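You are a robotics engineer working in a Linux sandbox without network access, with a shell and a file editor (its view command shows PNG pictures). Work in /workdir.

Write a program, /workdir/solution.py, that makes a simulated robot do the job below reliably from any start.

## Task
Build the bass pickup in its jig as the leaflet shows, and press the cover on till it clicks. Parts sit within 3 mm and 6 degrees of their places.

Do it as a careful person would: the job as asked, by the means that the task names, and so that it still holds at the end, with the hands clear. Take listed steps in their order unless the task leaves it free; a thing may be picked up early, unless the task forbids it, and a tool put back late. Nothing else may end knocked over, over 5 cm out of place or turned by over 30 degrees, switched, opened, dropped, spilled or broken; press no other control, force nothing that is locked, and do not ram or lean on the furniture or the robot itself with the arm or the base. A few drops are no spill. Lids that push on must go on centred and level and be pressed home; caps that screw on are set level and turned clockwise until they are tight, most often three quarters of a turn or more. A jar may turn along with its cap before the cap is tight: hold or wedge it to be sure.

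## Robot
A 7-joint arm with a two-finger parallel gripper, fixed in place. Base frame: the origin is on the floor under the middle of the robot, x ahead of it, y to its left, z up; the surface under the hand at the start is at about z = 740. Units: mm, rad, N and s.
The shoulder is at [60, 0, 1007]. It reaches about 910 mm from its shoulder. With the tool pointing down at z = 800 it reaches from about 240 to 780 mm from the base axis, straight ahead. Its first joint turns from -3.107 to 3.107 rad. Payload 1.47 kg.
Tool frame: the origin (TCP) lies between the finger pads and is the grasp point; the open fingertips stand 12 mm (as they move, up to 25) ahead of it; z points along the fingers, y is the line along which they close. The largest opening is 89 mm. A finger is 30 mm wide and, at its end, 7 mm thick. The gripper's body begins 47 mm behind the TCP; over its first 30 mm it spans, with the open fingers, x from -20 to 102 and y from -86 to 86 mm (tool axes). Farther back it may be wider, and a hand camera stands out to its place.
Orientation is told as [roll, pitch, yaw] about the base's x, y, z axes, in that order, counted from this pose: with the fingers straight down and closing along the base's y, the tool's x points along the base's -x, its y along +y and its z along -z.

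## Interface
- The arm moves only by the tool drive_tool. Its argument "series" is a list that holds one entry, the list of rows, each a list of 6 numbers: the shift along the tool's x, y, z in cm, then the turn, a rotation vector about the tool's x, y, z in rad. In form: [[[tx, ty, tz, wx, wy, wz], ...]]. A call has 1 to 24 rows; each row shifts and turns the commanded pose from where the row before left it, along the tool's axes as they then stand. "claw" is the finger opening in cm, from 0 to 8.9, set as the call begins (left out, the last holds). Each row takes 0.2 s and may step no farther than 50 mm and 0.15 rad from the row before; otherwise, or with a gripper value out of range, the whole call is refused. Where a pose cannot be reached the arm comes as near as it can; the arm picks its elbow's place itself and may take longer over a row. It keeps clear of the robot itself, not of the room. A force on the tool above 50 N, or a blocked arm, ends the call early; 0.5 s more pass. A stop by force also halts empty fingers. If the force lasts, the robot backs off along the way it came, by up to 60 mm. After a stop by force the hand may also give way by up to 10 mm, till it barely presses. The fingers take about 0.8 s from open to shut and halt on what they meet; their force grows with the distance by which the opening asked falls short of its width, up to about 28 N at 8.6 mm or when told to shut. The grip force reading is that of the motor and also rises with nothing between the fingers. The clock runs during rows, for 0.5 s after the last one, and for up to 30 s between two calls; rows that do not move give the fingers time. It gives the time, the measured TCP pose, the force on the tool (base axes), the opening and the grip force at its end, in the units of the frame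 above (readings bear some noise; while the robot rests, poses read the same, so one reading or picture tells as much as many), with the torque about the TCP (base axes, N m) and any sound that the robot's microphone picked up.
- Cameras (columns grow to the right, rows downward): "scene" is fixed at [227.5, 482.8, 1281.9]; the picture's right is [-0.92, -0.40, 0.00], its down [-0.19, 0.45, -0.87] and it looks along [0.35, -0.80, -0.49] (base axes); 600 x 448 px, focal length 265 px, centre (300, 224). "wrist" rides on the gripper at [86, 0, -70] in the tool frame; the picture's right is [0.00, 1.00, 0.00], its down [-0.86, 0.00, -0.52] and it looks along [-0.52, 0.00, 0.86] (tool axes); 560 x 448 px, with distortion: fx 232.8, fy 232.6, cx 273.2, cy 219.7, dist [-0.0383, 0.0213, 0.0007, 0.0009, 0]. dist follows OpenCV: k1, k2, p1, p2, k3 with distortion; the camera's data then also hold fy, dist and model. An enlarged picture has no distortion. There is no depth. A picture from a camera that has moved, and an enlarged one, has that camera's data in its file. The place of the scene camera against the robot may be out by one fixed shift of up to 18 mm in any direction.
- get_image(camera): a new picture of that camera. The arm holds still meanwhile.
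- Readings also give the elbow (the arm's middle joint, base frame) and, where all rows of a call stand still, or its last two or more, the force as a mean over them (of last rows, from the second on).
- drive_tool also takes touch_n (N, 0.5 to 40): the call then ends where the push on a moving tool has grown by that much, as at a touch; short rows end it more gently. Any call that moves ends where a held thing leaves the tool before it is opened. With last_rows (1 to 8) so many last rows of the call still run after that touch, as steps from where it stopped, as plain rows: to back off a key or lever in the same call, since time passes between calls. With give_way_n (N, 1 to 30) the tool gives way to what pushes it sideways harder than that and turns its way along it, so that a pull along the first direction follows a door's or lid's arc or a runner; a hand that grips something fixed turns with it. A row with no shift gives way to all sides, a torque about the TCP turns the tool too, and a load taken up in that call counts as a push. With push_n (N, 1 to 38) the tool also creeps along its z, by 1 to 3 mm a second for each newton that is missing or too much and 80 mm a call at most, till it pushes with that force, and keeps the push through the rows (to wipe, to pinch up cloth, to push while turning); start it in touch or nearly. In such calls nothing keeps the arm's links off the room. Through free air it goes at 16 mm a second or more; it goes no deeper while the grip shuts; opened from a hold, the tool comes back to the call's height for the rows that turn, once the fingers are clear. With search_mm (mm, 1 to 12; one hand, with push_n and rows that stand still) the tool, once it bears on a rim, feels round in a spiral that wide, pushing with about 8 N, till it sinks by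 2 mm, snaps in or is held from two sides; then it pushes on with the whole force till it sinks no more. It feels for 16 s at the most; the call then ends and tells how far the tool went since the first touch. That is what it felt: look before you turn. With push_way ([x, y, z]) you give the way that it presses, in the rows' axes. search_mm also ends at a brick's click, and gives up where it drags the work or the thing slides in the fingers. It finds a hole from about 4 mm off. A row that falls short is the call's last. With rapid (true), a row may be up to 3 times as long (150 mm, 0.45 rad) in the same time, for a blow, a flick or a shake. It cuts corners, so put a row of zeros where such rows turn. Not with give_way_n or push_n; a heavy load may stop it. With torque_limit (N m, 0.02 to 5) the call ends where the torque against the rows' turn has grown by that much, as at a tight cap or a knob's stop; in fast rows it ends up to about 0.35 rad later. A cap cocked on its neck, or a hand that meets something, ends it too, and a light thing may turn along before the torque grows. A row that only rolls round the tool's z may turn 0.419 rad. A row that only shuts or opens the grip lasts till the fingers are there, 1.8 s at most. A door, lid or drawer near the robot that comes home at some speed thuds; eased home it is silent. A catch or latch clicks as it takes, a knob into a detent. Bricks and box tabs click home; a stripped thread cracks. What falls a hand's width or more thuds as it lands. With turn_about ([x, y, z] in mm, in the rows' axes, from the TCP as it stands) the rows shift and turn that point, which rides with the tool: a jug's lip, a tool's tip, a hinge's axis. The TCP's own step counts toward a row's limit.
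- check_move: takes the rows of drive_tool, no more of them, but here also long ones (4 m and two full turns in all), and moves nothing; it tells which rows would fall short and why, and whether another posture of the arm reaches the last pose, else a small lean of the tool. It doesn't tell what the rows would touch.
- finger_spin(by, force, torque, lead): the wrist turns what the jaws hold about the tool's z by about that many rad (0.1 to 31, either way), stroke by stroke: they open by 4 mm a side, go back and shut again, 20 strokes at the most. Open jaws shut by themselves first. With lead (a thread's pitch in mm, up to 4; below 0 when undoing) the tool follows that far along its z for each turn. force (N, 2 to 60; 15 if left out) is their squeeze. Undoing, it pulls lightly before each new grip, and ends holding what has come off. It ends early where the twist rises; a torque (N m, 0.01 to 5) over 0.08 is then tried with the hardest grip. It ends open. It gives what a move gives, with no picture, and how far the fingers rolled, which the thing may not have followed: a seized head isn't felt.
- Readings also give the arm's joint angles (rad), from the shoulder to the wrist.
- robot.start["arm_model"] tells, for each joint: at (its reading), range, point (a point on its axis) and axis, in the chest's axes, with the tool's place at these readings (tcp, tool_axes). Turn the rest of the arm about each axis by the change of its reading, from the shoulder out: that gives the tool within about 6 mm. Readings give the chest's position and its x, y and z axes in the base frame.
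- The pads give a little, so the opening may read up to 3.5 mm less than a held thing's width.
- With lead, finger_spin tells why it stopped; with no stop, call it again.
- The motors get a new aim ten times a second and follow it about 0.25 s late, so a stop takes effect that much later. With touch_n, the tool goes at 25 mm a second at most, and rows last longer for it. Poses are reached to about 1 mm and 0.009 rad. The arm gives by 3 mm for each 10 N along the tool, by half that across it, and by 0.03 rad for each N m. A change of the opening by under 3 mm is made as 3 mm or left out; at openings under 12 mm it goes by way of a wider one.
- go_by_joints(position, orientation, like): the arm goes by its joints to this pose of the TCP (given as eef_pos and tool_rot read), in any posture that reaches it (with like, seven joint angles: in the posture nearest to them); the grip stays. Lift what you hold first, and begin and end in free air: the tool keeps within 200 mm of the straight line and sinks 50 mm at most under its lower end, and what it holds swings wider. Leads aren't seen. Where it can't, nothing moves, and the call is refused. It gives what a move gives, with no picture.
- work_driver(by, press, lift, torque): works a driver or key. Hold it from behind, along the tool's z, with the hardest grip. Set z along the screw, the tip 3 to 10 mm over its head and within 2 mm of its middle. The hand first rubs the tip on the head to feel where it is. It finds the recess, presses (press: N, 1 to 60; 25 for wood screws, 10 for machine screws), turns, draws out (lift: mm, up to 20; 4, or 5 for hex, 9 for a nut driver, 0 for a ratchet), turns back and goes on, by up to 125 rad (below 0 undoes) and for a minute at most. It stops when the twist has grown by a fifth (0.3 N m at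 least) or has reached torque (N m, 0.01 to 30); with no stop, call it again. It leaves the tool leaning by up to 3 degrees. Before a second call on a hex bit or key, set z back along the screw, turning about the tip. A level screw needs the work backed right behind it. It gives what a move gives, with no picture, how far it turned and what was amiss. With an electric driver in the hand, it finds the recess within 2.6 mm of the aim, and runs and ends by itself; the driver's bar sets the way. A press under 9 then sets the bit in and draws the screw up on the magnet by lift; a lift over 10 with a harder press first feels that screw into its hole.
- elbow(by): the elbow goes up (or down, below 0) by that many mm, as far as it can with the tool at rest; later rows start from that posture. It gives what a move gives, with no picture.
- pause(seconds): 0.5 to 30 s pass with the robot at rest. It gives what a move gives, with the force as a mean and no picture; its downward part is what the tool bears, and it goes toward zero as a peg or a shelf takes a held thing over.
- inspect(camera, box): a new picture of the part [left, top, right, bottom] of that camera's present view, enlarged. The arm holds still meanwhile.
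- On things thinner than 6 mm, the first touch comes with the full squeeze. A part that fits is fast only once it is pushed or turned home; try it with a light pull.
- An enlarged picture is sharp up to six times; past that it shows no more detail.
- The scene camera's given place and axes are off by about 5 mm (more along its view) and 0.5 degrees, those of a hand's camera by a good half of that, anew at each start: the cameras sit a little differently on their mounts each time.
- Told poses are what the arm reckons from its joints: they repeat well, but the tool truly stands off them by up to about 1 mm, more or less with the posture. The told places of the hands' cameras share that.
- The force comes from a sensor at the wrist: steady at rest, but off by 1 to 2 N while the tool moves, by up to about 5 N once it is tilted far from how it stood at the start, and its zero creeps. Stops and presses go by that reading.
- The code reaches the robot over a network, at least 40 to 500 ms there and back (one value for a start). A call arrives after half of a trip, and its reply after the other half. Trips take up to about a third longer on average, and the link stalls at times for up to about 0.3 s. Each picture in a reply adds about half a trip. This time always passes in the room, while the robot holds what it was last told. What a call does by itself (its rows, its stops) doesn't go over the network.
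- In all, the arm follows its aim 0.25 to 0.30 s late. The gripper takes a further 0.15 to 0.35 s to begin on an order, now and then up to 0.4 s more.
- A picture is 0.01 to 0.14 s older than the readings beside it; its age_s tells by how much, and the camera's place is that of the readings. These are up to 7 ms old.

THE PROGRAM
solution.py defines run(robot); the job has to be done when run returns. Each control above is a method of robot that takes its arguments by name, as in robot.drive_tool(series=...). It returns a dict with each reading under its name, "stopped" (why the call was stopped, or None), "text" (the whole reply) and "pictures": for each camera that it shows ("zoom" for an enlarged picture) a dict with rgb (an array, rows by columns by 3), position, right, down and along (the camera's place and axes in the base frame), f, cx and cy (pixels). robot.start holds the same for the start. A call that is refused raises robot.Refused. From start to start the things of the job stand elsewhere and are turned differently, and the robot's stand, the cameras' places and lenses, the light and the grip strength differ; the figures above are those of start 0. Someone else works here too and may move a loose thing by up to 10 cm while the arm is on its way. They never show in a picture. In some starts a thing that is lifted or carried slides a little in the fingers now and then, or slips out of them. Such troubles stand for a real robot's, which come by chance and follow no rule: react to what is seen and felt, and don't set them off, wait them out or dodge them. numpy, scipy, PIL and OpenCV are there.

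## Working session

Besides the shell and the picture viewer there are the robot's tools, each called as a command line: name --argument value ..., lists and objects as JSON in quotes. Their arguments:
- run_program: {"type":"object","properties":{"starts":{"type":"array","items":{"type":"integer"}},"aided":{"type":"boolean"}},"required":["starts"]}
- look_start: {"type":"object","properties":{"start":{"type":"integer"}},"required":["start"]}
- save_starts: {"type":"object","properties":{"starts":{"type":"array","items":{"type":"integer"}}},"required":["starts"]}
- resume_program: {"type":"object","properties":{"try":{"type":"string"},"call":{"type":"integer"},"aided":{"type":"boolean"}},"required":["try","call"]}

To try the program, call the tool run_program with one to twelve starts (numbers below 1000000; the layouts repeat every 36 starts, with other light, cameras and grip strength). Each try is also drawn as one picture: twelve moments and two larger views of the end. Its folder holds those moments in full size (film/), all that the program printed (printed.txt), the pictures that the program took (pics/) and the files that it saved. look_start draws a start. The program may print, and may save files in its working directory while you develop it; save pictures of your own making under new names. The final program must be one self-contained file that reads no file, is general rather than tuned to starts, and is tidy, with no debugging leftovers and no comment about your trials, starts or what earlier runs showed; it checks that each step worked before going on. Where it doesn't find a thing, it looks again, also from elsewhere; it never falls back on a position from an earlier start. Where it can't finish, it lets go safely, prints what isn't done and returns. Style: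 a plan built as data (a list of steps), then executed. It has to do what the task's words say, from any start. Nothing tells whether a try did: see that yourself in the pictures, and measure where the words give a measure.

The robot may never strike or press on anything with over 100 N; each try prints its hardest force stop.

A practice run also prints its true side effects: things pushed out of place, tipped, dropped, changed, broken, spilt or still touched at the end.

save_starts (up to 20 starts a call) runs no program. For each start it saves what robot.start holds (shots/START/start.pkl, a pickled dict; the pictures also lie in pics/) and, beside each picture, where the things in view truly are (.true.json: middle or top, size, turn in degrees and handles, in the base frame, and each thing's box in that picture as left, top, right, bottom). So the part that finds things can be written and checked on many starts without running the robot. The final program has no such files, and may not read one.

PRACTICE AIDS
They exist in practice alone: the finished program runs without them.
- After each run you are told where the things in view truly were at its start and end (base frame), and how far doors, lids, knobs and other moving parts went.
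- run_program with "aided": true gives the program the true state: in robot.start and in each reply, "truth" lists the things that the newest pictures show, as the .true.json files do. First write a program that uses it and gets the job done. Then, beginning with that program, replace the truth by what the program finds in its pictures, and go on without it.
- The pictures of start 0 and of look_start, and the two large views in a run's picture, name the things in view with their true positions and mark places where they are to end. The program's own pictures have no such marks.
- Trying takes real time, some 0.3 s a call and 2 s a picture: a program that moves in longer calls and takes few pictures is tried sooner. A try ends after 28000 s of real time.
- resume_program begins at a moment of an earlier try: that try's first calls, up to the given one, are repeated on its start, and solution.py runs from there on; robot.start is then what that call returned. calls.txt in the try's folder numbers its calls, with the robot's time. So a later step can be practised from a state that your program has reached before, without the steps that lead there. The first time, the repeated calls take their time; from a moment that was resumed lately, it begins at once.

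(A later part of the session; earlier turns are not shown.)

```bash
cd /workdir && cat src/55_survey.py src/60_grasps.py
```

```text
# ---------------------------------------------------------------- the bench

STOCK = {"stand": 1, "cover": 1, "plate": 1, "rest": 1, "coil": 2, "magnet": 1, "pole": 8}
SIDES = np.pi * np.array([0.5, 1.0, 1.5])       # twists of the tool for looking at a thing from three sides


def overview(hand, aside):
    """Pictures of the whole bench from above, every part of it from two sides. The stops lie that far aside."""
    stops = [(450, y) for y in (-330, -110, 110, 330)] + [(630, 310), (690, 110), (690, -110), (630, -310)]
    stops = np.add(stops, (0, aside))
    hand.unwind(tool_pose((*stops[0], BENCH + 260), np.pi / 2))
    views = []
    for yaw, way in ((np.pi / 2, 1), (1.5 * np.pi, -1)):
        for x, y in stops[::way]:
            hand.travel(tool_pose((x, y, BENCH + 260), yaw), stride=48, within=40)
            views.append(hand.picture(np.array([hand.axis[0] - 30 * way * (x > 500), 0]), 280))
            note("overview", views[-1])
    hand.camera.bench_tint = np.median([view.tint()[::8, ::8] for view in views], (0, 1, 2))
    return views


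class Bench:
    """What stands where."""

    def __init__(self, hand):
        self.hand, self.jig, self.things = hand, None, []
        self.clutter = np.empty((0, 3))     # points on top of all else that is in the way
        self.patches = []                   # cells of small things that are not recognised
        self.sound = False                  # all has been as expected since the last survey
        self.upset = False                  # something has gone wrong since the start
        self.surveys = 0                    # each one looks from other places

    def loose(self, kind):
        return [thing for thing in self.things if thing.kind == kind and not thing.placed]

    def missing(self, kind):
        return STOCK[kind] - sum(thing.kind == kind for thing in self.things)

    def others(self, thing):
        return [other for other in self.things if other is not thing]

    def on_jig(self, thing):
        half = np.array(self.jig.shape.size) / 2
        return box_distance(thing.skin(), [(self.jig.pose, half * (-1, -1, 2), half * (1, 1, 10))]).min() < 0

    def survey(self, wanted):
        """Finds everything anew, and takes more pains over poles and the wanted kind."""
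        views = overview(self.hand, (0, 35, -35)[self.surveys % 3])
        self.surveys += 1
        if self.jig is None:
            self.jig = set_up(self.hand, Ground(views))
        ground = Ground(views, [self.jig, *(thing for thing in self.things if thing.placed)])
        self.things = ground.known
        for kind in STOCK:
            ground.find(kind, self.missing(kind), anywhere=SHAPES[kind].colour == "wood")
        self.chart(ground)
        for kind in dict.fromkeys((wanted, "pole")):
            self.hunt(kind, ground)
            ground.find(kind, self.missing(kind), anywhere=True)
        self.chart(ground)
        self.sound = True
        say("survey", " ".join(f"{t.kind}({t.centre[0]:.0f},{t.centre[1]:.0f},{np.degrees(tilt(t.pose)):.0f})" for t in self.things if not t.placed))

    def chart(self, ground):
        """Takes large unknown things to rise as steeply as the leaflet, and small ones to be about as high as a part of their size."""
        large, self.patches = ground.remainder()
        small = sum(cells * np.clip(9 + cells.sum() * CELL ** 2 / 100, 11, 50) for cells in self.patches)
        heights = np.where(large, 30 + 1.75 * CELL * ndimage.distance_transform_edt(large), small)
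        points = np.dstack([CELLS, BENCH + heights])
        self.clutter = np.vstack([points[::2, ::2][large[::2, ::2]], points[(heights > 0) & ~large]])

    def hunt(self, kind, ground):
        """Takes close looks for missing things: at unknown patches, then on top of other things."""
        shape = SHAPES[kind]
        spacing = 2.0 if shape.round else 3.0
        areas = [around(CELLS[cells].mean(0), np.ptp(CELLS[cells], axis=0).max() / 4 + 10, spacing) for cells in self.patches[:8]
                 if 0.1 < cells.sum() * CELL ** 2 / (shape.size[0] * max(shape.size[1:])) < 15]
        for thing in sorted(self.things, key=lambda t: t.shape.size[0] * (t is not self.jig or not self.upset)):
            if not thing.placed and not thing.shape.round:
                length, width = thing.shape.size[:2]
                areas.append(apply(thing.pose, [(*p, 0) for p in grid(span(length / 2, spacing), span(width / 2, spacing))])[:, :2])
        for area in areas:
            if self.missing(kind) and (thing := self.examine(kind, area)):
                ground.add(thing)

    def examine(self, kind, area):
        """Looks for a thing of the kind whose middle is in the area. One pose has to fit from three sides."""
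        shape, boxes = SHAPES[kind], boxes_of(self.things)
        places = on_top(area, boxes)
        sides = np.roll(SIDES, self.surveys - 1)
        views = [self.look_down(places, sides[0], shape.size[0] / 2 + 10)]
        fits, likely = sweep(kind, places, views[0], boxes), []
        note("examine", views[0], [Thing(kind, fits[0][0])], fits[0][1], self.things)
        for pose, share in fits:
            thing = Thing(kind, pose)
            if share > max(0.4, fits[0][1] - 0.25) and all(np.linalg.norm(thing.centre - other.centre) > 8 for other in likely):
                likely.append(thing)
        if not likely:
            return None
        points = np.vstack([thing.skin() for thing in likely[:4]])
        views += [self.look_down(points, turn, 15) for turn in sides[1:]]
        pose, share = ranked(confirm(thing, views, boxes) for thing in likely[:4])[0]
        note("second look", views[1], [Thing(kind, pose)], share)
        note("second look", views[2], [Thing(kind, pose)], share)
        say("examine", kind, len(likely), show(pose), round(share, 2))
        return Thing(kind, pose) if share > (0.46 if shape.round else 0.55) else None

    def look_down(self, points, turn, margin):
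        """A close picture of the points, with the tool at that twist."""
        place = (points.min(0) + points.max(0)) / 2
        place[2] = TRAVEL
        place[:2] = SHOULDER[:2] + (place - SHOULDER)[:2] * np.clip(np.hypot(*(place - SHOULDER)[:2]), 290, 680) / np.hypot(*(place - SHOULDER)[:2])
        self.hand.travel(tool_pose(place, bearing(place) + turn), claw=8.9, within=20)
        return self.hand.look(points, margin)

    def free_spots(self, thing):
        """Places within easy reach that lie far from everything, the roomiest first."""
        spots = np.array(grid(range(360, 641, 20), range(-380, 301, 20)), float)
        taken = np.vstack([self.clutter, *(other.skin() for other in self.others(thing))])
        room = KDTree(taken[:, :2]).query(spots)[0]
        merit = np.minimum(room, 110) - 0.05 * np.linalg.norm(spots - self.jig.centre[:2], axis=1)
        return [(*spots[i], BENCH) for i in np.argsort(-merit)[:60:6]]


# ---------------------------------------------------------------- choosing a grasp

@dataclass
class Handling:
    depth: float        # how far the fingertips reach down the part's sides
    spare: float        # how much wider than the part the fingers open
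    offset: float       # how far off its middle ...
    pitch: float        # ... and how slanted it may be held when it goes into its seat
    hover: float        # height over the seat for the last look
    play: float         # how much too high it may feel in its seat
    touches: tuple      # where along the seated part the fingertips feel its height ...
    opening: float      # ... and with what opening


HANDLING = {
    "plate": Handling(10.0, 6.8, 6, 0.25, 12, 1.2, (-12, 12), 20),
    "magnet": Handling(5.0, 10, 19, 0.3, 12, 0.9, (-18, 18), 0),
    "coil": Handling(7.0, 10, 23, 0.3, 16, 2.0, (-25, 25), 0),
    "pole": Handling(9.5, 10, 3.5, 0.16, 25, 2.2, (8,), 0),
    "cover": Handling(12.0, 10, 25, 0.3, 28, 2.4, (0,), 38),
}
STEEP = 1.13            # the slant at which a part is taken that has to be stood up or turned over


@dataclass
class Grasp:
    tool: np.ndarray
    way: np.ndarray     # the direction in which the tool comes in
    opening: float
    width: float
    bite: float         # how far the fingertips get down the thing's sides
    to_floor: bool      # they go on until they touch what the thing lies on
    direct: bool = False    # the part can go straight into its seat
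    cost: float = 0.0


def squeezed(thing, tool):
    """The thing's pose in the tool frame, once the pads have centred and squared it."""
    hold = inverse(tool) @ thing.pose @ frame(thing.shape.middle)
    axes, closing = hold[:3, :3], np.array([0.0, 1.0, 0.0])
    if thing.shape.round and abs(axes[1, 2]) < 0.7:
        along = unit(axes[:, 2] * (1, 0, 1))
        axes = np.column_stack([np.cross(closing, along), closing, along])
    across = axes[:, np.abs(axes[1]).argmax()]
    axes = frame(turn=turn_between(across * np.sign(across[1]), closing))[:3, :3] @ axes
    hold[:3, :3] = max((axes * flip for flip in thing.shape.flips), key=lambda a: np.diag(a) @ (-0.1, 0.1, -1) - 0.1 * a[1, 0])
    hold[1, 3] = 0
    return hold @ frame(-thing.shape.middle)


def fit_for_seat(kind, hold):
    """Whether a part that is held like this can go straight into its seat. The plate is held lengthwise, all else across."""
    handling, size = HANDLING[kind], SHAPES[kind].size
    across = int(kind != "plate")
    tips = apply(inverse(hold), (0, 0, fingertip(size[across])))
    return (abs(hold[1, across]) > 0.95 and -hold[2, 2] > np.cos(handling.pitch)
            and abs(tips[1 - across]) < handling.offset and size[2] - tips[2] < handling.depth + 3)


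def handles(thing):
    """What the fingers may take of the thing: the pose of its middle and its size.
    An upright plate is taken by all four pins, or else by a pair of them."""
    if thing.kind != "plate" or thing.pose[2, 2] < 0.5:
        return [thing.attitude()]
    height = PIN_TOP - COLLAR_TOP
    return [(thing.pose @ frame((x, 0, PIN_TOP - height / 2)), np.array([length + PIN_WIDTH, width + PIN_WIDTH, height]))
            for x, length, width in ((0, 2 * PIN, 0), (-PIN, 0, 2 * ROW), (PIN, 0, 2 * ROW))]


def settings(thing, length, width, height):
    """Ways to set the fingers on a handle of that size: cost, offset along it, depth, pitch and roll."""
    shape, usual = thing.shape, HANDLING[thing.kind].depth
    if width > 80:
        return [(5 * abs(pitch), 0.0, usual - ROW * abs(pitch), pitch, 0.0) for pitch in span(0.21, 0.07)]
    lying = shape.round and height < shape.size[2]
    overturned = not shape.reversible and thing.pose[2, 2] < -0.5
    found = []
    if (lying or overturned) and length > width:
        found.append((0.0, length / 2 - min(18, 0.3 * length), height if lying else 16, STEEP, 0.0))
    offsets = span(12, 3) if length < 15 else span(length / 2 + 3, 6)
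    depths = (usual, 0.6 * usual) if usual > 6 and thing.kind != "plate" else (usual,)
    rolls = span(0.35 if height > 12 and not shape.round else 0.0, 0.07)
    for offset, depth, pitch, roll in itertools.product(offsets, depths, span(0.35, 0.07), rolls):
        cost = abs(offset) / np.clip(length / 2, 5, 20) + 5 * abs(pitch) + 10 * abs(roll) + 2 * (depth < usual)
        found.append((cost + lying + 3 * overturned, offset, depth + abs(roll) * width / 2, pitch, roll))
    return found


def grip_choices(thing):
    """Each handle from each side, as a pose with y across it and its size, with each setting, the cheapest first."""
    choices = []
    for middle, size in handles(thing):
        for spin in np.arange(0, 2 * np.pi, np.pi / (12 if thing.shape.round and size[2] > size[0] else 2)):
            seen = size if abs(np.cos(spin)) > 0.5 else size[[1, 0, 2]]
            if 6 < seen[1] < 83:
                choices += [(middle @ frame(turn=spin * UP), seen, setting) for setting in settings(thing, *seen)]
    return sorted(choices, key=lambda choice: choice[2][0])


def grasps(thing, floor):
    """The ways to take the thing that are within reach, each after a cost that none of the later ones is below."""
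    for handle, (length, width, height), (base, offset, depth, pitch, roll) in grip_choices(thing):
        side = np.sign(pitch) * (length > 15)       # slanted fingers take a long thing with their lower corner
        lead = 9 * side * (pitch < STEEP)
        tool = (handle @ frame((offset + lead, 0, height / 2 - depth), (roll, pitch, 0))
                @ FINGERS_DOWN @ frame((15 * side, 0, -fingertip(width))))
        if not in_reach(tool) or not in_reach(shifted(tool, (TRAVEL - tool[2, 3]) * UP)) or lowest(body_boxes(tool)) < BENCH + 3:
            continue
        for spare in (HANDLING[thing.kind].spare, 5):
            tips = apply(tool, [(x, y * ((width + spare) / 2 + 7), fingertip(width)) for x, y in grid((-15, 15), (-1, 1))])
            too_deep = floor - tips[:, 2].min()
            bite = depth - max(0, too_deep) - abs(roll) * width / 2
            if bite > 3.2:
                grasp = Grasp(shifted(tool, max(0, too_deep) * UP), -handle[:3, 2], width + spare, width, bite, too_deep > -0.5)
                grasp.direct = abs(roll) < 0.2 and fit_for_seat(thing.kind, squeezed(thing, grasp.tool))
                grasp.cost = (base + 0.1 * abs(twist(tool) - np.pi / 2) + 0.5 * (spare == 5) + 3 * (not grasp.direct)
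                              + max(0, min(5, height) - bite))
                yield base, grasp


def room(tool, opening, shut, points):
    """How near the hand comes to the points. The body counts as 4 mm larger than it is."""
    distances = []
    for boxes, margin in ((finger_boxes(tool, opening, shut), 0), (body_boxes(tool), 4)):
        ends = corners(boxes)
        near = points[((points > ends.min(0) - 12) & (points < ends.max(0) + 12)).all(1)]
        distances.append(box_distance(near, boxes).min() - margin if len(near) else 8.0)
    return min(distances)


def bears_on(other, thing):
    """Whether the other thing would be upset when the thing is lifted."""
    middle, size = thing.attitude()
    if other.shape.round:
        over = (middle, -size / 2 - 1.5, size / 2 + (1.5, 1.5, 30))
    else:
        over = (middle, size / 2 * (-1, -1, 1) + (1, 1, -1.5), size / 2 + (-1, -1, 30))
    return other.centre[2] > thing.centre[2] + 1 and box_distance(other.skin(), [over]).min() < 0


def alike(a, b):
    move = inverse(a) @ b
    return np.linalg.norm(move[:3, 3]) < 4 and np.linalg.norm(turn_of(move)) < 0.06


def choose_grasp(bench, thing, keep=(), failed=()):
    """The best grasp, and the parts that have to be moved away before it."""
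    others = bench.others(thing)
    movable = [other for other in others if other.kind in HANDLING and not other.placed and other not in keep]
    fixed = np.vstack([bench.clutter, *(other.skin() for other in others if other not in movable)])
    fixed = fixed[np.linalg.norm(fixed - thing.centre, axis=1) < 130 + 2 * (fixed[:, 2] - BENCH)]
    skins = {other: other.skin() for other in movable if np.linalg.norm(other.centre - thing.centre) < 160}
    on_it = {other for other in skins if bears_on(other, thing)}
    floor = max(thing.skin()[:, 2].min(), on_top(thing.centre[None, :2], boxes_of(others), thing.centre[2] - 1)[0, 2])
    best, least = None, np.inf
    for base, grasp in grasps(thing, floor):
        if base + 4 * len(on_it) >= least:
            break
        hand = shifted(grasp.tool, -1.5 * grasp.way), grasp.opening, grasp.width
        if grasp.cost >= least or (free := room(*hand, fixed)) < 0.7:
            continue
        rooms = {other: room(*hand, skin) for other, skin in skins.items()}
        in_way = on_it | {other for other in rooms if rooms[other] < 1.2}
        free = min([free, *(rooms[other] for other in rooms if other not in in_way)])
        cost = grasp.cost + 4 * len(in_way) + 0.4 * max(0, 5 - free) + 2 * sum(alike(grasp.tool, tool) for tool in failed)
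        if cost < least:
            best, least = (grasp, [other for other in skins if other in in_way]), cost
    if best is None:
        raise Trouble(f"there is no room to take the {thing.kind}")
    return best


def choose_parking(bench, thing, hold, width):
    """A pose on a free spot in which the held thing can be let go:
    upright if that can be, else tipped so that it falls upright, else on the side that it lay on."""
    points = np.vstack([bench.clutter, *(other.skin() for other in bench.others(thing))])
    as_it_lay = Thing(thing.kind, FINGERS_DOWN @ hold)
    as_it_lay = (inverse(as_it_lay.attitude()[0]) @ as_it_lay.pose)[:3, :3]
    ways = [*turns((0, -0.75, 0.75)), *turns(pitches=(-0.95, 0.95))[:2 * (not thing.shape.reversible)], as_it_lay]
    for axes, spot, turn in itertools.product(ways, bench.free_spots(thing), (0.5, 0.75, 1, 1.5, 0)):
        pose = resting(thing.shape, [spot], turns(yaws=(bearing(spot) + turn * np.pi,)) @ axes)[0]
        pose = shifted(pose, max(0, BENCH - lowest(finger_boxes(pose @ inverse(hold), width + 10))) * UP)
        tool = pose @ inverse(hold)
        if (tool[2, 2] < -0.45 and in_reach(tool) and lowest(body_boxes(tool)) > BENCH + 3
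                and room(tool, width + 10, width, points) > 6):
            return pose
    raise Trouble(f"there is no room to put the {thing.kind} down")
```

```bash
cd /workdir && cat src/70_work.py src/80_plan.py; cat dev/release.py dev/build.sh dev/inject.py
```

```text
# ---------------------------------------------------------------- moving parts

class Worker:
    """Takes parts, carries them and sets them down."""

    def __init__(self, robot):
        self.hand = Hand(robot)
        self.bench = Bench(self.hand)
        self.held = self.hold = self.width = None   # the thing in the fingers, its pose in the tool frame, its width there
        self.failed = []                            # tool poses of grasps that came to nothing

    @contextmanager
    def trying(self, grasp):
        """Remembers the grasp as one to avoid, unless all goes well."""
        self.failed.append(grasp.tool)
        yield
        self.failed.pop()

    def check_grip(self):
        kind = self.held.kind
        if self.hand.opening < 2:
            self.held = None
            raise Trouble(f"the {kind} is not in the fingers")
        if abs(self.hand.opening - self.width + 0.5) > 2.5:
            raise Trouble(f"the {kind} sits wrongly in the fingers")

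    def fetch(self, thing, keep=()):
        """Moves away what hinders, checks from close by where the thing is, and takes it."""
        hand, bench = self.hand, self.bench
        grasp, in_way = choose_grasp(bench, thing, keep, self.failed)
        for looks in range(6):
            with self.trying(grasp):
                hand.travel(shifted(grasp.tool, 45 * UP), claw=grasp.opening / 10, within=8)
            self.look_at(thing)
            grasp, in_way = choose_grasp(bench, thing, keep, self.failed)
            if in_way:
                self.fetch(in_way[0], (*keep, thing))
                self.park()
            elif looks or np.linalg.norm(turn_of(inverse(hand.pose) @ grasp.tool)) < 0.4:
                with self.trying(grasp):
                    self.take(thing, grasp)
                return grasp
        raise Trouble(f"the {thing.kind} is hemmed in")

    def look_at(self, thing):
        """Corrects the thing's pose by a close look: from where the hand is, and from other sides if that is unclear."""
        boxes = boxes_of(self.bench.others(thing))
        for side in (None, *SIDES):
            view = self.hand.look(thing.skin(), 14) if side is None else self.bench.look_down(thing.skin(), side, 14)
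            pose, share = locate(thing, view, boxes)
            share = share and max(share, agreement(Thing(thing.kind, pose), [view], boxes))
            note("look", view, [Thing(thing.kind, pose)], share, self.bench.others(thing))
            say("look", thing.kind, show(pose), round(share, 2), "moved", (pose - thing.pose)[:3, 3])
            if share > LIKELY - 0.1 * thing.shape.round:
                thing.pose = pose
                return
            if share < 0.35:
                break
        raise Trouble(f"the {thing.kind} is not where it was")

    def take(self, thing, grasp):
        hand, place = self.hand, grasp.tool[:3, 3]
        hand.go(shifted(grasp.tool, 45 * UP), shifted(grasp.tool, -20 * grasp.way), claw=grasp.opening / 10)
        for _ in range(2):
            hand.touch(place + 4 * grasp.to_floor * grasp.way - hand.place)
            say("down", f"cost {grasp.cost:.1f} lean {np.degrees(tilt(grasp.tool)):.0f} twist {twist(grasp.tool):.1f} open {grasp.opening:.0f} floor {grasp.to_floor}", hand.place - grasp.tool[:3, 3], hand.force)
            if (short := (place - hand.place) @ grasp.way) < 1.2:
                break
        if short > max(2, min(grasp.bite - 4, 4)):
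            raise Trouble(f"the fingers do not get down beside the {thing.kind}")
        hand.grip(0)
        self.held, self.hold, self.width = thing, squeezed(thing, hand.pose), grasp.width
        say("grip", hand.opening, hand.force)
        self.check_grip()
        hand.shift(-25 * grasp.way)
        self.check_grip()

    def clear_height(self, aim):
        """How high the TCP has to pass on its way to the aim. What is carried low cannot fall far."""
        top = max(BENCH + SHAPES["pole"].size[2], corners(boxes_of(self.bench.others(self.held)))[:, 2].max())
        hangs = [tool[2, 3] - lowest(body_boxes(tool) + finger_boxes(tool, self.width) + Thing(self.held.kind, tool @ self.hold).boxes())
                 for tool in (self.hand.pose, aim)]
        if aim[:3, 2] @ self.hand.pose[:3, 2] < 0.85 or tilt(aim) > 0.5:
            hangs.append(np.linalg.norm(apply(self.hold, self.held.shape.skin), axis=1).max())
        return top + max(hangs) + 14

    def carry(self, goal):
        aim = goal @ inverse(self.hold)
        self.hand.cross(aim, self.clear_height(aim), stride=25)
        self.check_grip()

    def hover(self, goal, height):
        """Carries the held thing to that height over the goal and sees how it sits in the fingers."""
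        hand, thing = self.hand, self.held
        self.carry(shifted(goal, height * UP))
        thing.pose = hand.pose @ self.hold
        view = hand.look(thing.skin(), 12)
        slack = (3, 0.3, 0.7, 0.01, 0.03, 0.01)
        pose, share = fit(thing.shape, thing.pose, [view], slack, 1.5, axes=hand.pose)
        if share < PLAIN:
            slid = variations(thing.pose, hand.pose @ frame((0, 0, 20)), x=span(12, 1.2), z=span(7, 1), ry=span(0.36, 0.04))
            pose, share = plainer((pose, share), best_fits(thing.shape, slid, view, slack, 1.0, view.fingers, hand.pose)[0])
        note("hover", view, [Thing(thing.kind, pose)], share)
        say("hover", thing.kind, round(share, 2), "slid", (inverse(hand.pose) @ pose - self.hold)[:3, 3], turn_of(inverse(thing.pose) @ pose) * 1000)
        if share > 0.5:
            thing.pose, self.hold = pose, inverse(hand.pose) @ pose
        return share > 0.5

    def release(self, spare):
        hand = self.hand
        self.held.pose, self.held = hand.pose @ self.hold, None
        hand.grip(hand.opening + spare)
        if tilt(hand.pose) > 0.6:
            hand.shift(-20 * hand.pose[:3, 2])
        hand.lift(45)

    def park(self):
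        """Sets the held thing down on a free spot."""
        hand, bench, thing = self.hand, self.bench, self.held
        self.hover(choose_parking(bench, thing, self.hold, self.width), 30)
        goal = choose_parking(bench, thing, self.hold, self.width)
        aim = goal @ inverse(self.hold)
        self.carry(shifted(goal, 25 * UP))
        hand.touch(aim[:3, 3] - 5 * UP - hand.place, 2.0)
        if hand.place[2] > aim[2, 3] + 1.5:
            hand.touch(aim[:3, 3] - 5 * UP - hand.place)
        say("park", thing.kind, show(goal), hand.place - aim[:3, 3], hand.force)
        self.check_grip()
        if hand.place[2] > aim[2, 3] + 7:
            bench.clutter = np.vstack([bench.clutter, apply(goal, thing.shape.skin)])
            raise Trouble(f"something lies where the {thing.kind} was to be put down")
        self.release(10)
        thing.pose = Thing(thing.kind, goal).toppled().pose if 0.1 < goal[2, 2] < 0.9 else goal

    def seat(self, goal, ledge):
        """Lowers the held part into its seat, as far as the fingertips get above the ledge (a height).
        Tells whether it was let go there."""
        hand, thing = self.hand, self.held
        handling = HANDLING[thing.kind]
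        for _ in range(3):
            if not self.hover(goal, handling.hover) or not fit_for_seat(thing.kind, self.hold):
                return False
            aim = goal @ inverse(self.hold)
            hand.go(shifted(aim, handling.hover * UP))
            fall = max(0.0, ledge - lowest(finger_boxes(aim, self.width)))
            bottom = aim[:3, 3] + fall * UP
            shallow = fall < 1.5 and thing.kind != "cover"      # a touch alone does not tell its seat from the rim
            hand.touch(bottom - 2 * UP - hand.place)
            say("touch", hand.place - aim[:3, 3], f"fall {fall:.1f}", hand.force)
            self.check_grip()
            if shallow or hand.place[2] > bottom[2] + 2:
                hand.drive([np.zeros(6)] * 2, push_n=8, search_mm=2)
                say("search", hand.place - aim[:3, 3], hand.force, str(hand.reply["stopped"])[16:70])
                self.check_grip()
            if hand.place[2] < bottom[2] + handling.play + 0.6:
                self.release(min(8, handling.spare))
                return True
            hand.lift(aim[2, 3] + handling.hover - hand.place[2])
        raise Trouble(f"the {thing.kind} does not go into its seat")

    def recover(self):
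        """Puts down what is still held and backs off."""
        hand = self.hand
        self.bench.sound, self.bench.upset = False, True
        if self.held:
            try:
                self.check_grip()
                self.park()
            except Trouble:
                self.lower()
        hand.lift(TRAVEL - hand.place[2])

    def lower(self):
        """Sets the held thing down right where it is."""
        if self.held:
            self.hand.touch((BENCH - self.hand.place[2]) * UP)
            self.release(10)


# ---------------------------------------------------------------- the plan

@dataclass
class Fit:
    """A part goes into its seat."""
    name: str
    kind: str
    seat: tuple             # from the middle of the plate's underside
    ledge: float = 0.0      # where the fingertips come to rest if the part has to drop the last bit

    def goal(self, bench):
        return bench.jig.pose @ frame(JIG_FLOOR * UP + self.seat)

    def do(self, worker):
        bench = worker.bench
        if not bench.sound or not bench.loose(self.kind):
            if bench.jig and self.is_done(worker):
                return
            bench.survey(self.kind)
        if not bench.loose(self.kind):
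            raise Trouble(f"no {self.kind} is to be seen")
        goal = self.goal(bench)
        thing = easiest(bench, bench.loose(self.kind), worker.failed)
        for _ in range(5):
            if not (worker.fetch(thing).direct and worker.seat(goal, goal[2, 3] - self.seat[2] + self.ledge)):
                worker.park()
            elif self.is_done(worker):
                bench.things.remove(thing)
                return
            else:
                say("TROUBLE", self.name, "not in its seat")
        raise Trouble(f"the {self.kind} cannot be got into its seat")

    def is_done(self, worker):
        """Looks whether the part is at its seat, and feels whether it is as low as it should be, if need be after a push."""
        hand, bench = worker.hand, worker.bench
        goal, shape, handling = self.goal(bench), SHAPES[self.kind], HANDLING[self.kind]
        hand.travel(tool_pose(apply(goal, (0, 0, shape.size[2] + 60)), heading(goal)), claw=4.0 if shape.round else 8.0, within=8)
        view = hand.look(apply(goal, shape.skin), 14)
        guesses = variations(goal, goal, x=span(1, 1), y=span(1, 1), z=np.arange(0, 12, 1.0))
        pose, share = best_fits(shape, guesses, view, (0.5, 0.5, 3, *[0.005 if shape.round else 0.05] * 3), 0.8,
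                                boxes_of(thing for thing in bench.things if thing.placed))[0]
        note("placed", view, [Thing(self.kind, pose)], share)
        misses = apply(inverse(goal) @ pose, shape.skin) - shape.skin
        say("placed", self.kind, round(share, 2), misses.mean(0), np.abs(misses).max(0))
        if share < LIKELY - 0.1:
            return False
        for along in handling.touches:
            spot = apply(goal, (along, 0, shape.size[2])), heading(goal), handling.opening
            if not any(-2 < hand.feel(*spot, push) < handling.play for push in (0, 7, 0)):
                return False
        bench.things.append(Thing(self.kind, goal, placed=True))
        return True


@dataclass
class Click:
    """The cover is pressed on until it clicks."""
    name: str

    def do(self, worker):
        cover = next(thing for thing in worker.bench.things if thing.placed and thing.kind == "cover")
        for along, force in ((0, 24), (0, 34), (25, 34), (-25, 34)):
            worker.hand.feel(apply(cover.pose, (along, 0, cover.shape.size[2])), heading(cover.pose), HANDLING["cover"].opening, force)
            if worker.hand.latched:
                return
        raise Trouble("the cover does not click")


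def easiest(bench, things, failed):
    """The thing that takes the least to get at, unless one has fallen onto the jig."""
    things = [thing for thing in things if bench.on_jig(thing)] or things
    efforts = dict.fromkeys(things, np.inf)
    for thing in things if len(things) > 1 else ():
        with suppress(Trouble):
            grasp, in_way = choose_grasp(bench, thing, failed=failed)
            efforts[thing] = grasp.cost + 4 * len(in_way)
        if efforts[thing] < 1:
            break
    return min(things, key=efforts.get)


PLAN = [
    Fit("plate into the jig", "plate", (0, 0, 0)),
    Fit("magnet into the plate's recess", "magnet", (0, 0, RECESS_FLOOR), PLATE_TOP),
    Fit("far coil onto its pins", "coil", (0, -ROW, COLLAR_TOP)),
    Fit("near coil onto its pins", "coil", (0, ROW, COLLAR_TOP), COIL_TOP),
    *(Fit(f"pole {number} into the {coil} coil", "pole", (x, y, PLATE_TOP), COIL_TOP)
      for coil, y in (("far", -ROW), ("near", ROW)) for number, x in enumerate(HOLES, 1)),
    Fit("cover over the coils", "cover", (0, 0, PLATE_TOP)),
    Click("press the cover till it clicks"),
]
TRIES = 8


def carry_out(step, worker):
    for _ in range(TRIES):
        try:
            step.do(worker)
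            return True
        except Trouble as trouble:
            print(f"{step.name}: {trouble}")
            say("TROUBLE", step.name, trouble)
            with suppress(Trouble):
                worker.recover()
    return False


def run(robot):
    worker = Worker(robot)
    left = list(PLAN)
    while left and carry_out(left[0], worker):
        left.pop(0)
    with suppress(Trouble):
        worker.hand.lift(100)
    print("Not done: " + "; ".join(step.name for step in left) if left else "The pickup is built.")
# release.py OUT: src without the logging calls
import ast,glob,sys
src="".join(open(f).read() for f in sorted(glob.glob('/workdir/src/*.py')))
lines=src.split('\n'); drop=set()
def logging(n): return isinstance(n,ast.Expr) and isinstance(n.value,ast.Call) and getattr(n.value.func,'id','') in('say','note')
for n in ast.walk(ast.parse(src)):
    if logging(n): drop|=set(range(n.lineno-1,n.end_lineno))
    if isinstance(n,ast.If) and n.orelse and all(map(logging,n.orelse)):
        assert lines[n.orelse[0].lineno-2].strip()=='else:'; drop.add(n.orelse[0].lineno-2)
out='\n'.join(l for i,l in enumerate(lines) if i not in drop)
compile(out,'x','exec'); open(sys.argv[1],'w').write(out)
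tree=ast.parse(out)
used={n.id for n in ast.walk(tree) if isinstance(n,ast.Name) and isinstance(n.ctx,ast.Load)}|{n.attr for n in ast.walk(tree) if isinstance(n,ast.Attribute) and isinstance(n.ctx,ast.Load)}
defs={n.name for n in ast.walk(tree) if isinstance(n,(ast.FunctionDef,ast.ClassDef))}|{n.id for n in ast.walk(tree) if isinstance(n,ast.Name) and isinstance(n.ctx,ast.Store)}|{n.attr for n in ast.walk(tree) if isinstance(n,ast.Attribute) and isinstance(n.ctx,ast.Store)}|{a.asname or a.name for n in ast.walk(tree) if isinstance(n,(ast.Import,ast.ImportFrom)) for a in n.names}
print('unused',defs-used,'lines',len(out.split('\n')),'long',[(i+1,len(l)) for i,l in enumerate(out.split('\n')) if len(l)>125])
#!/bin/bash
cd /workdir; cat src/*.py dev/hooks.py "$@" > solution.py; python3 -m py_compile solution.py && wc -l solution.py

# ---- practice only: lets carried parts fall, to try the recovery
_hover, DROPS = _Worker.hover, dict(n=0, rng=None)
CHANCE = dict(plate=0.5, magnet=0.45, coil=0.4, pole=0.5, cover=0.6)
PLAN[:] = [s for i, s in enumerate(PLAN) if i not in (5, 7, 8, 10, 11)]
def hover(self, goal, height):
    hand = self.hand
    if DROPS['rng'] is None: DROPS['rng'] = np.random.default_rng(int(hand.robot.start['pictures']['wrist']['rgb'].sum()) % 100000)
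    rng, end = DROPS['rng'], shifted(goal, height * UP) @ inverse(self.hold)
    if np.linalg.norm((end - hand.pose)[:2, 3]) > 40 and DROPS.get(self.held.kind, 0) < 2 and tilt(end) < 0.3 and rng.random() < CHANCE[self.held.kind]:
        DROPS[self.held.kind] = DROPS.get(self.held.kind, 0) + 1
        way = (hand.place - end[:3, 3]) * (1, 1, 0)
        stop = shifted(end, unit(way) * min(np.linalg.norm(way), rng.uniform(0, 90)) + max(0, self.clear_height(end) - end[2, 3]) * UP)
        hand.cross(stop, self.clear_height(end), stride=25)
        say('INJECT', self.held.kind, hand.place, 'jig', self.bench.jig.centre)
        hand.drive([np.r_[-unit(way) @ hand.pose[:3, :3] * 0.8, 0, 0, 0]] * 4, claw=min(8.9, hand.opening / 10 + 0.8))
        hand.grip(0); hand.has_shut(); self.check_grip()
    return _hover(self, goal, height)
_Worker.hover = hover

def carry_out(step, worker):
    stuck = 0
    for _ in range(9):
        try:
            step.do(worker)
            return True
        except Trouble as trouble:
            say("TROUBLE", step.name, trouble)
            stuck = 0 if any('INJECT' in l for l in TEXT[-4:]) else stuck + 1
            if stuck > 1: return False
            with suppress(Trouble):
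                worker.recover()
    return False
```

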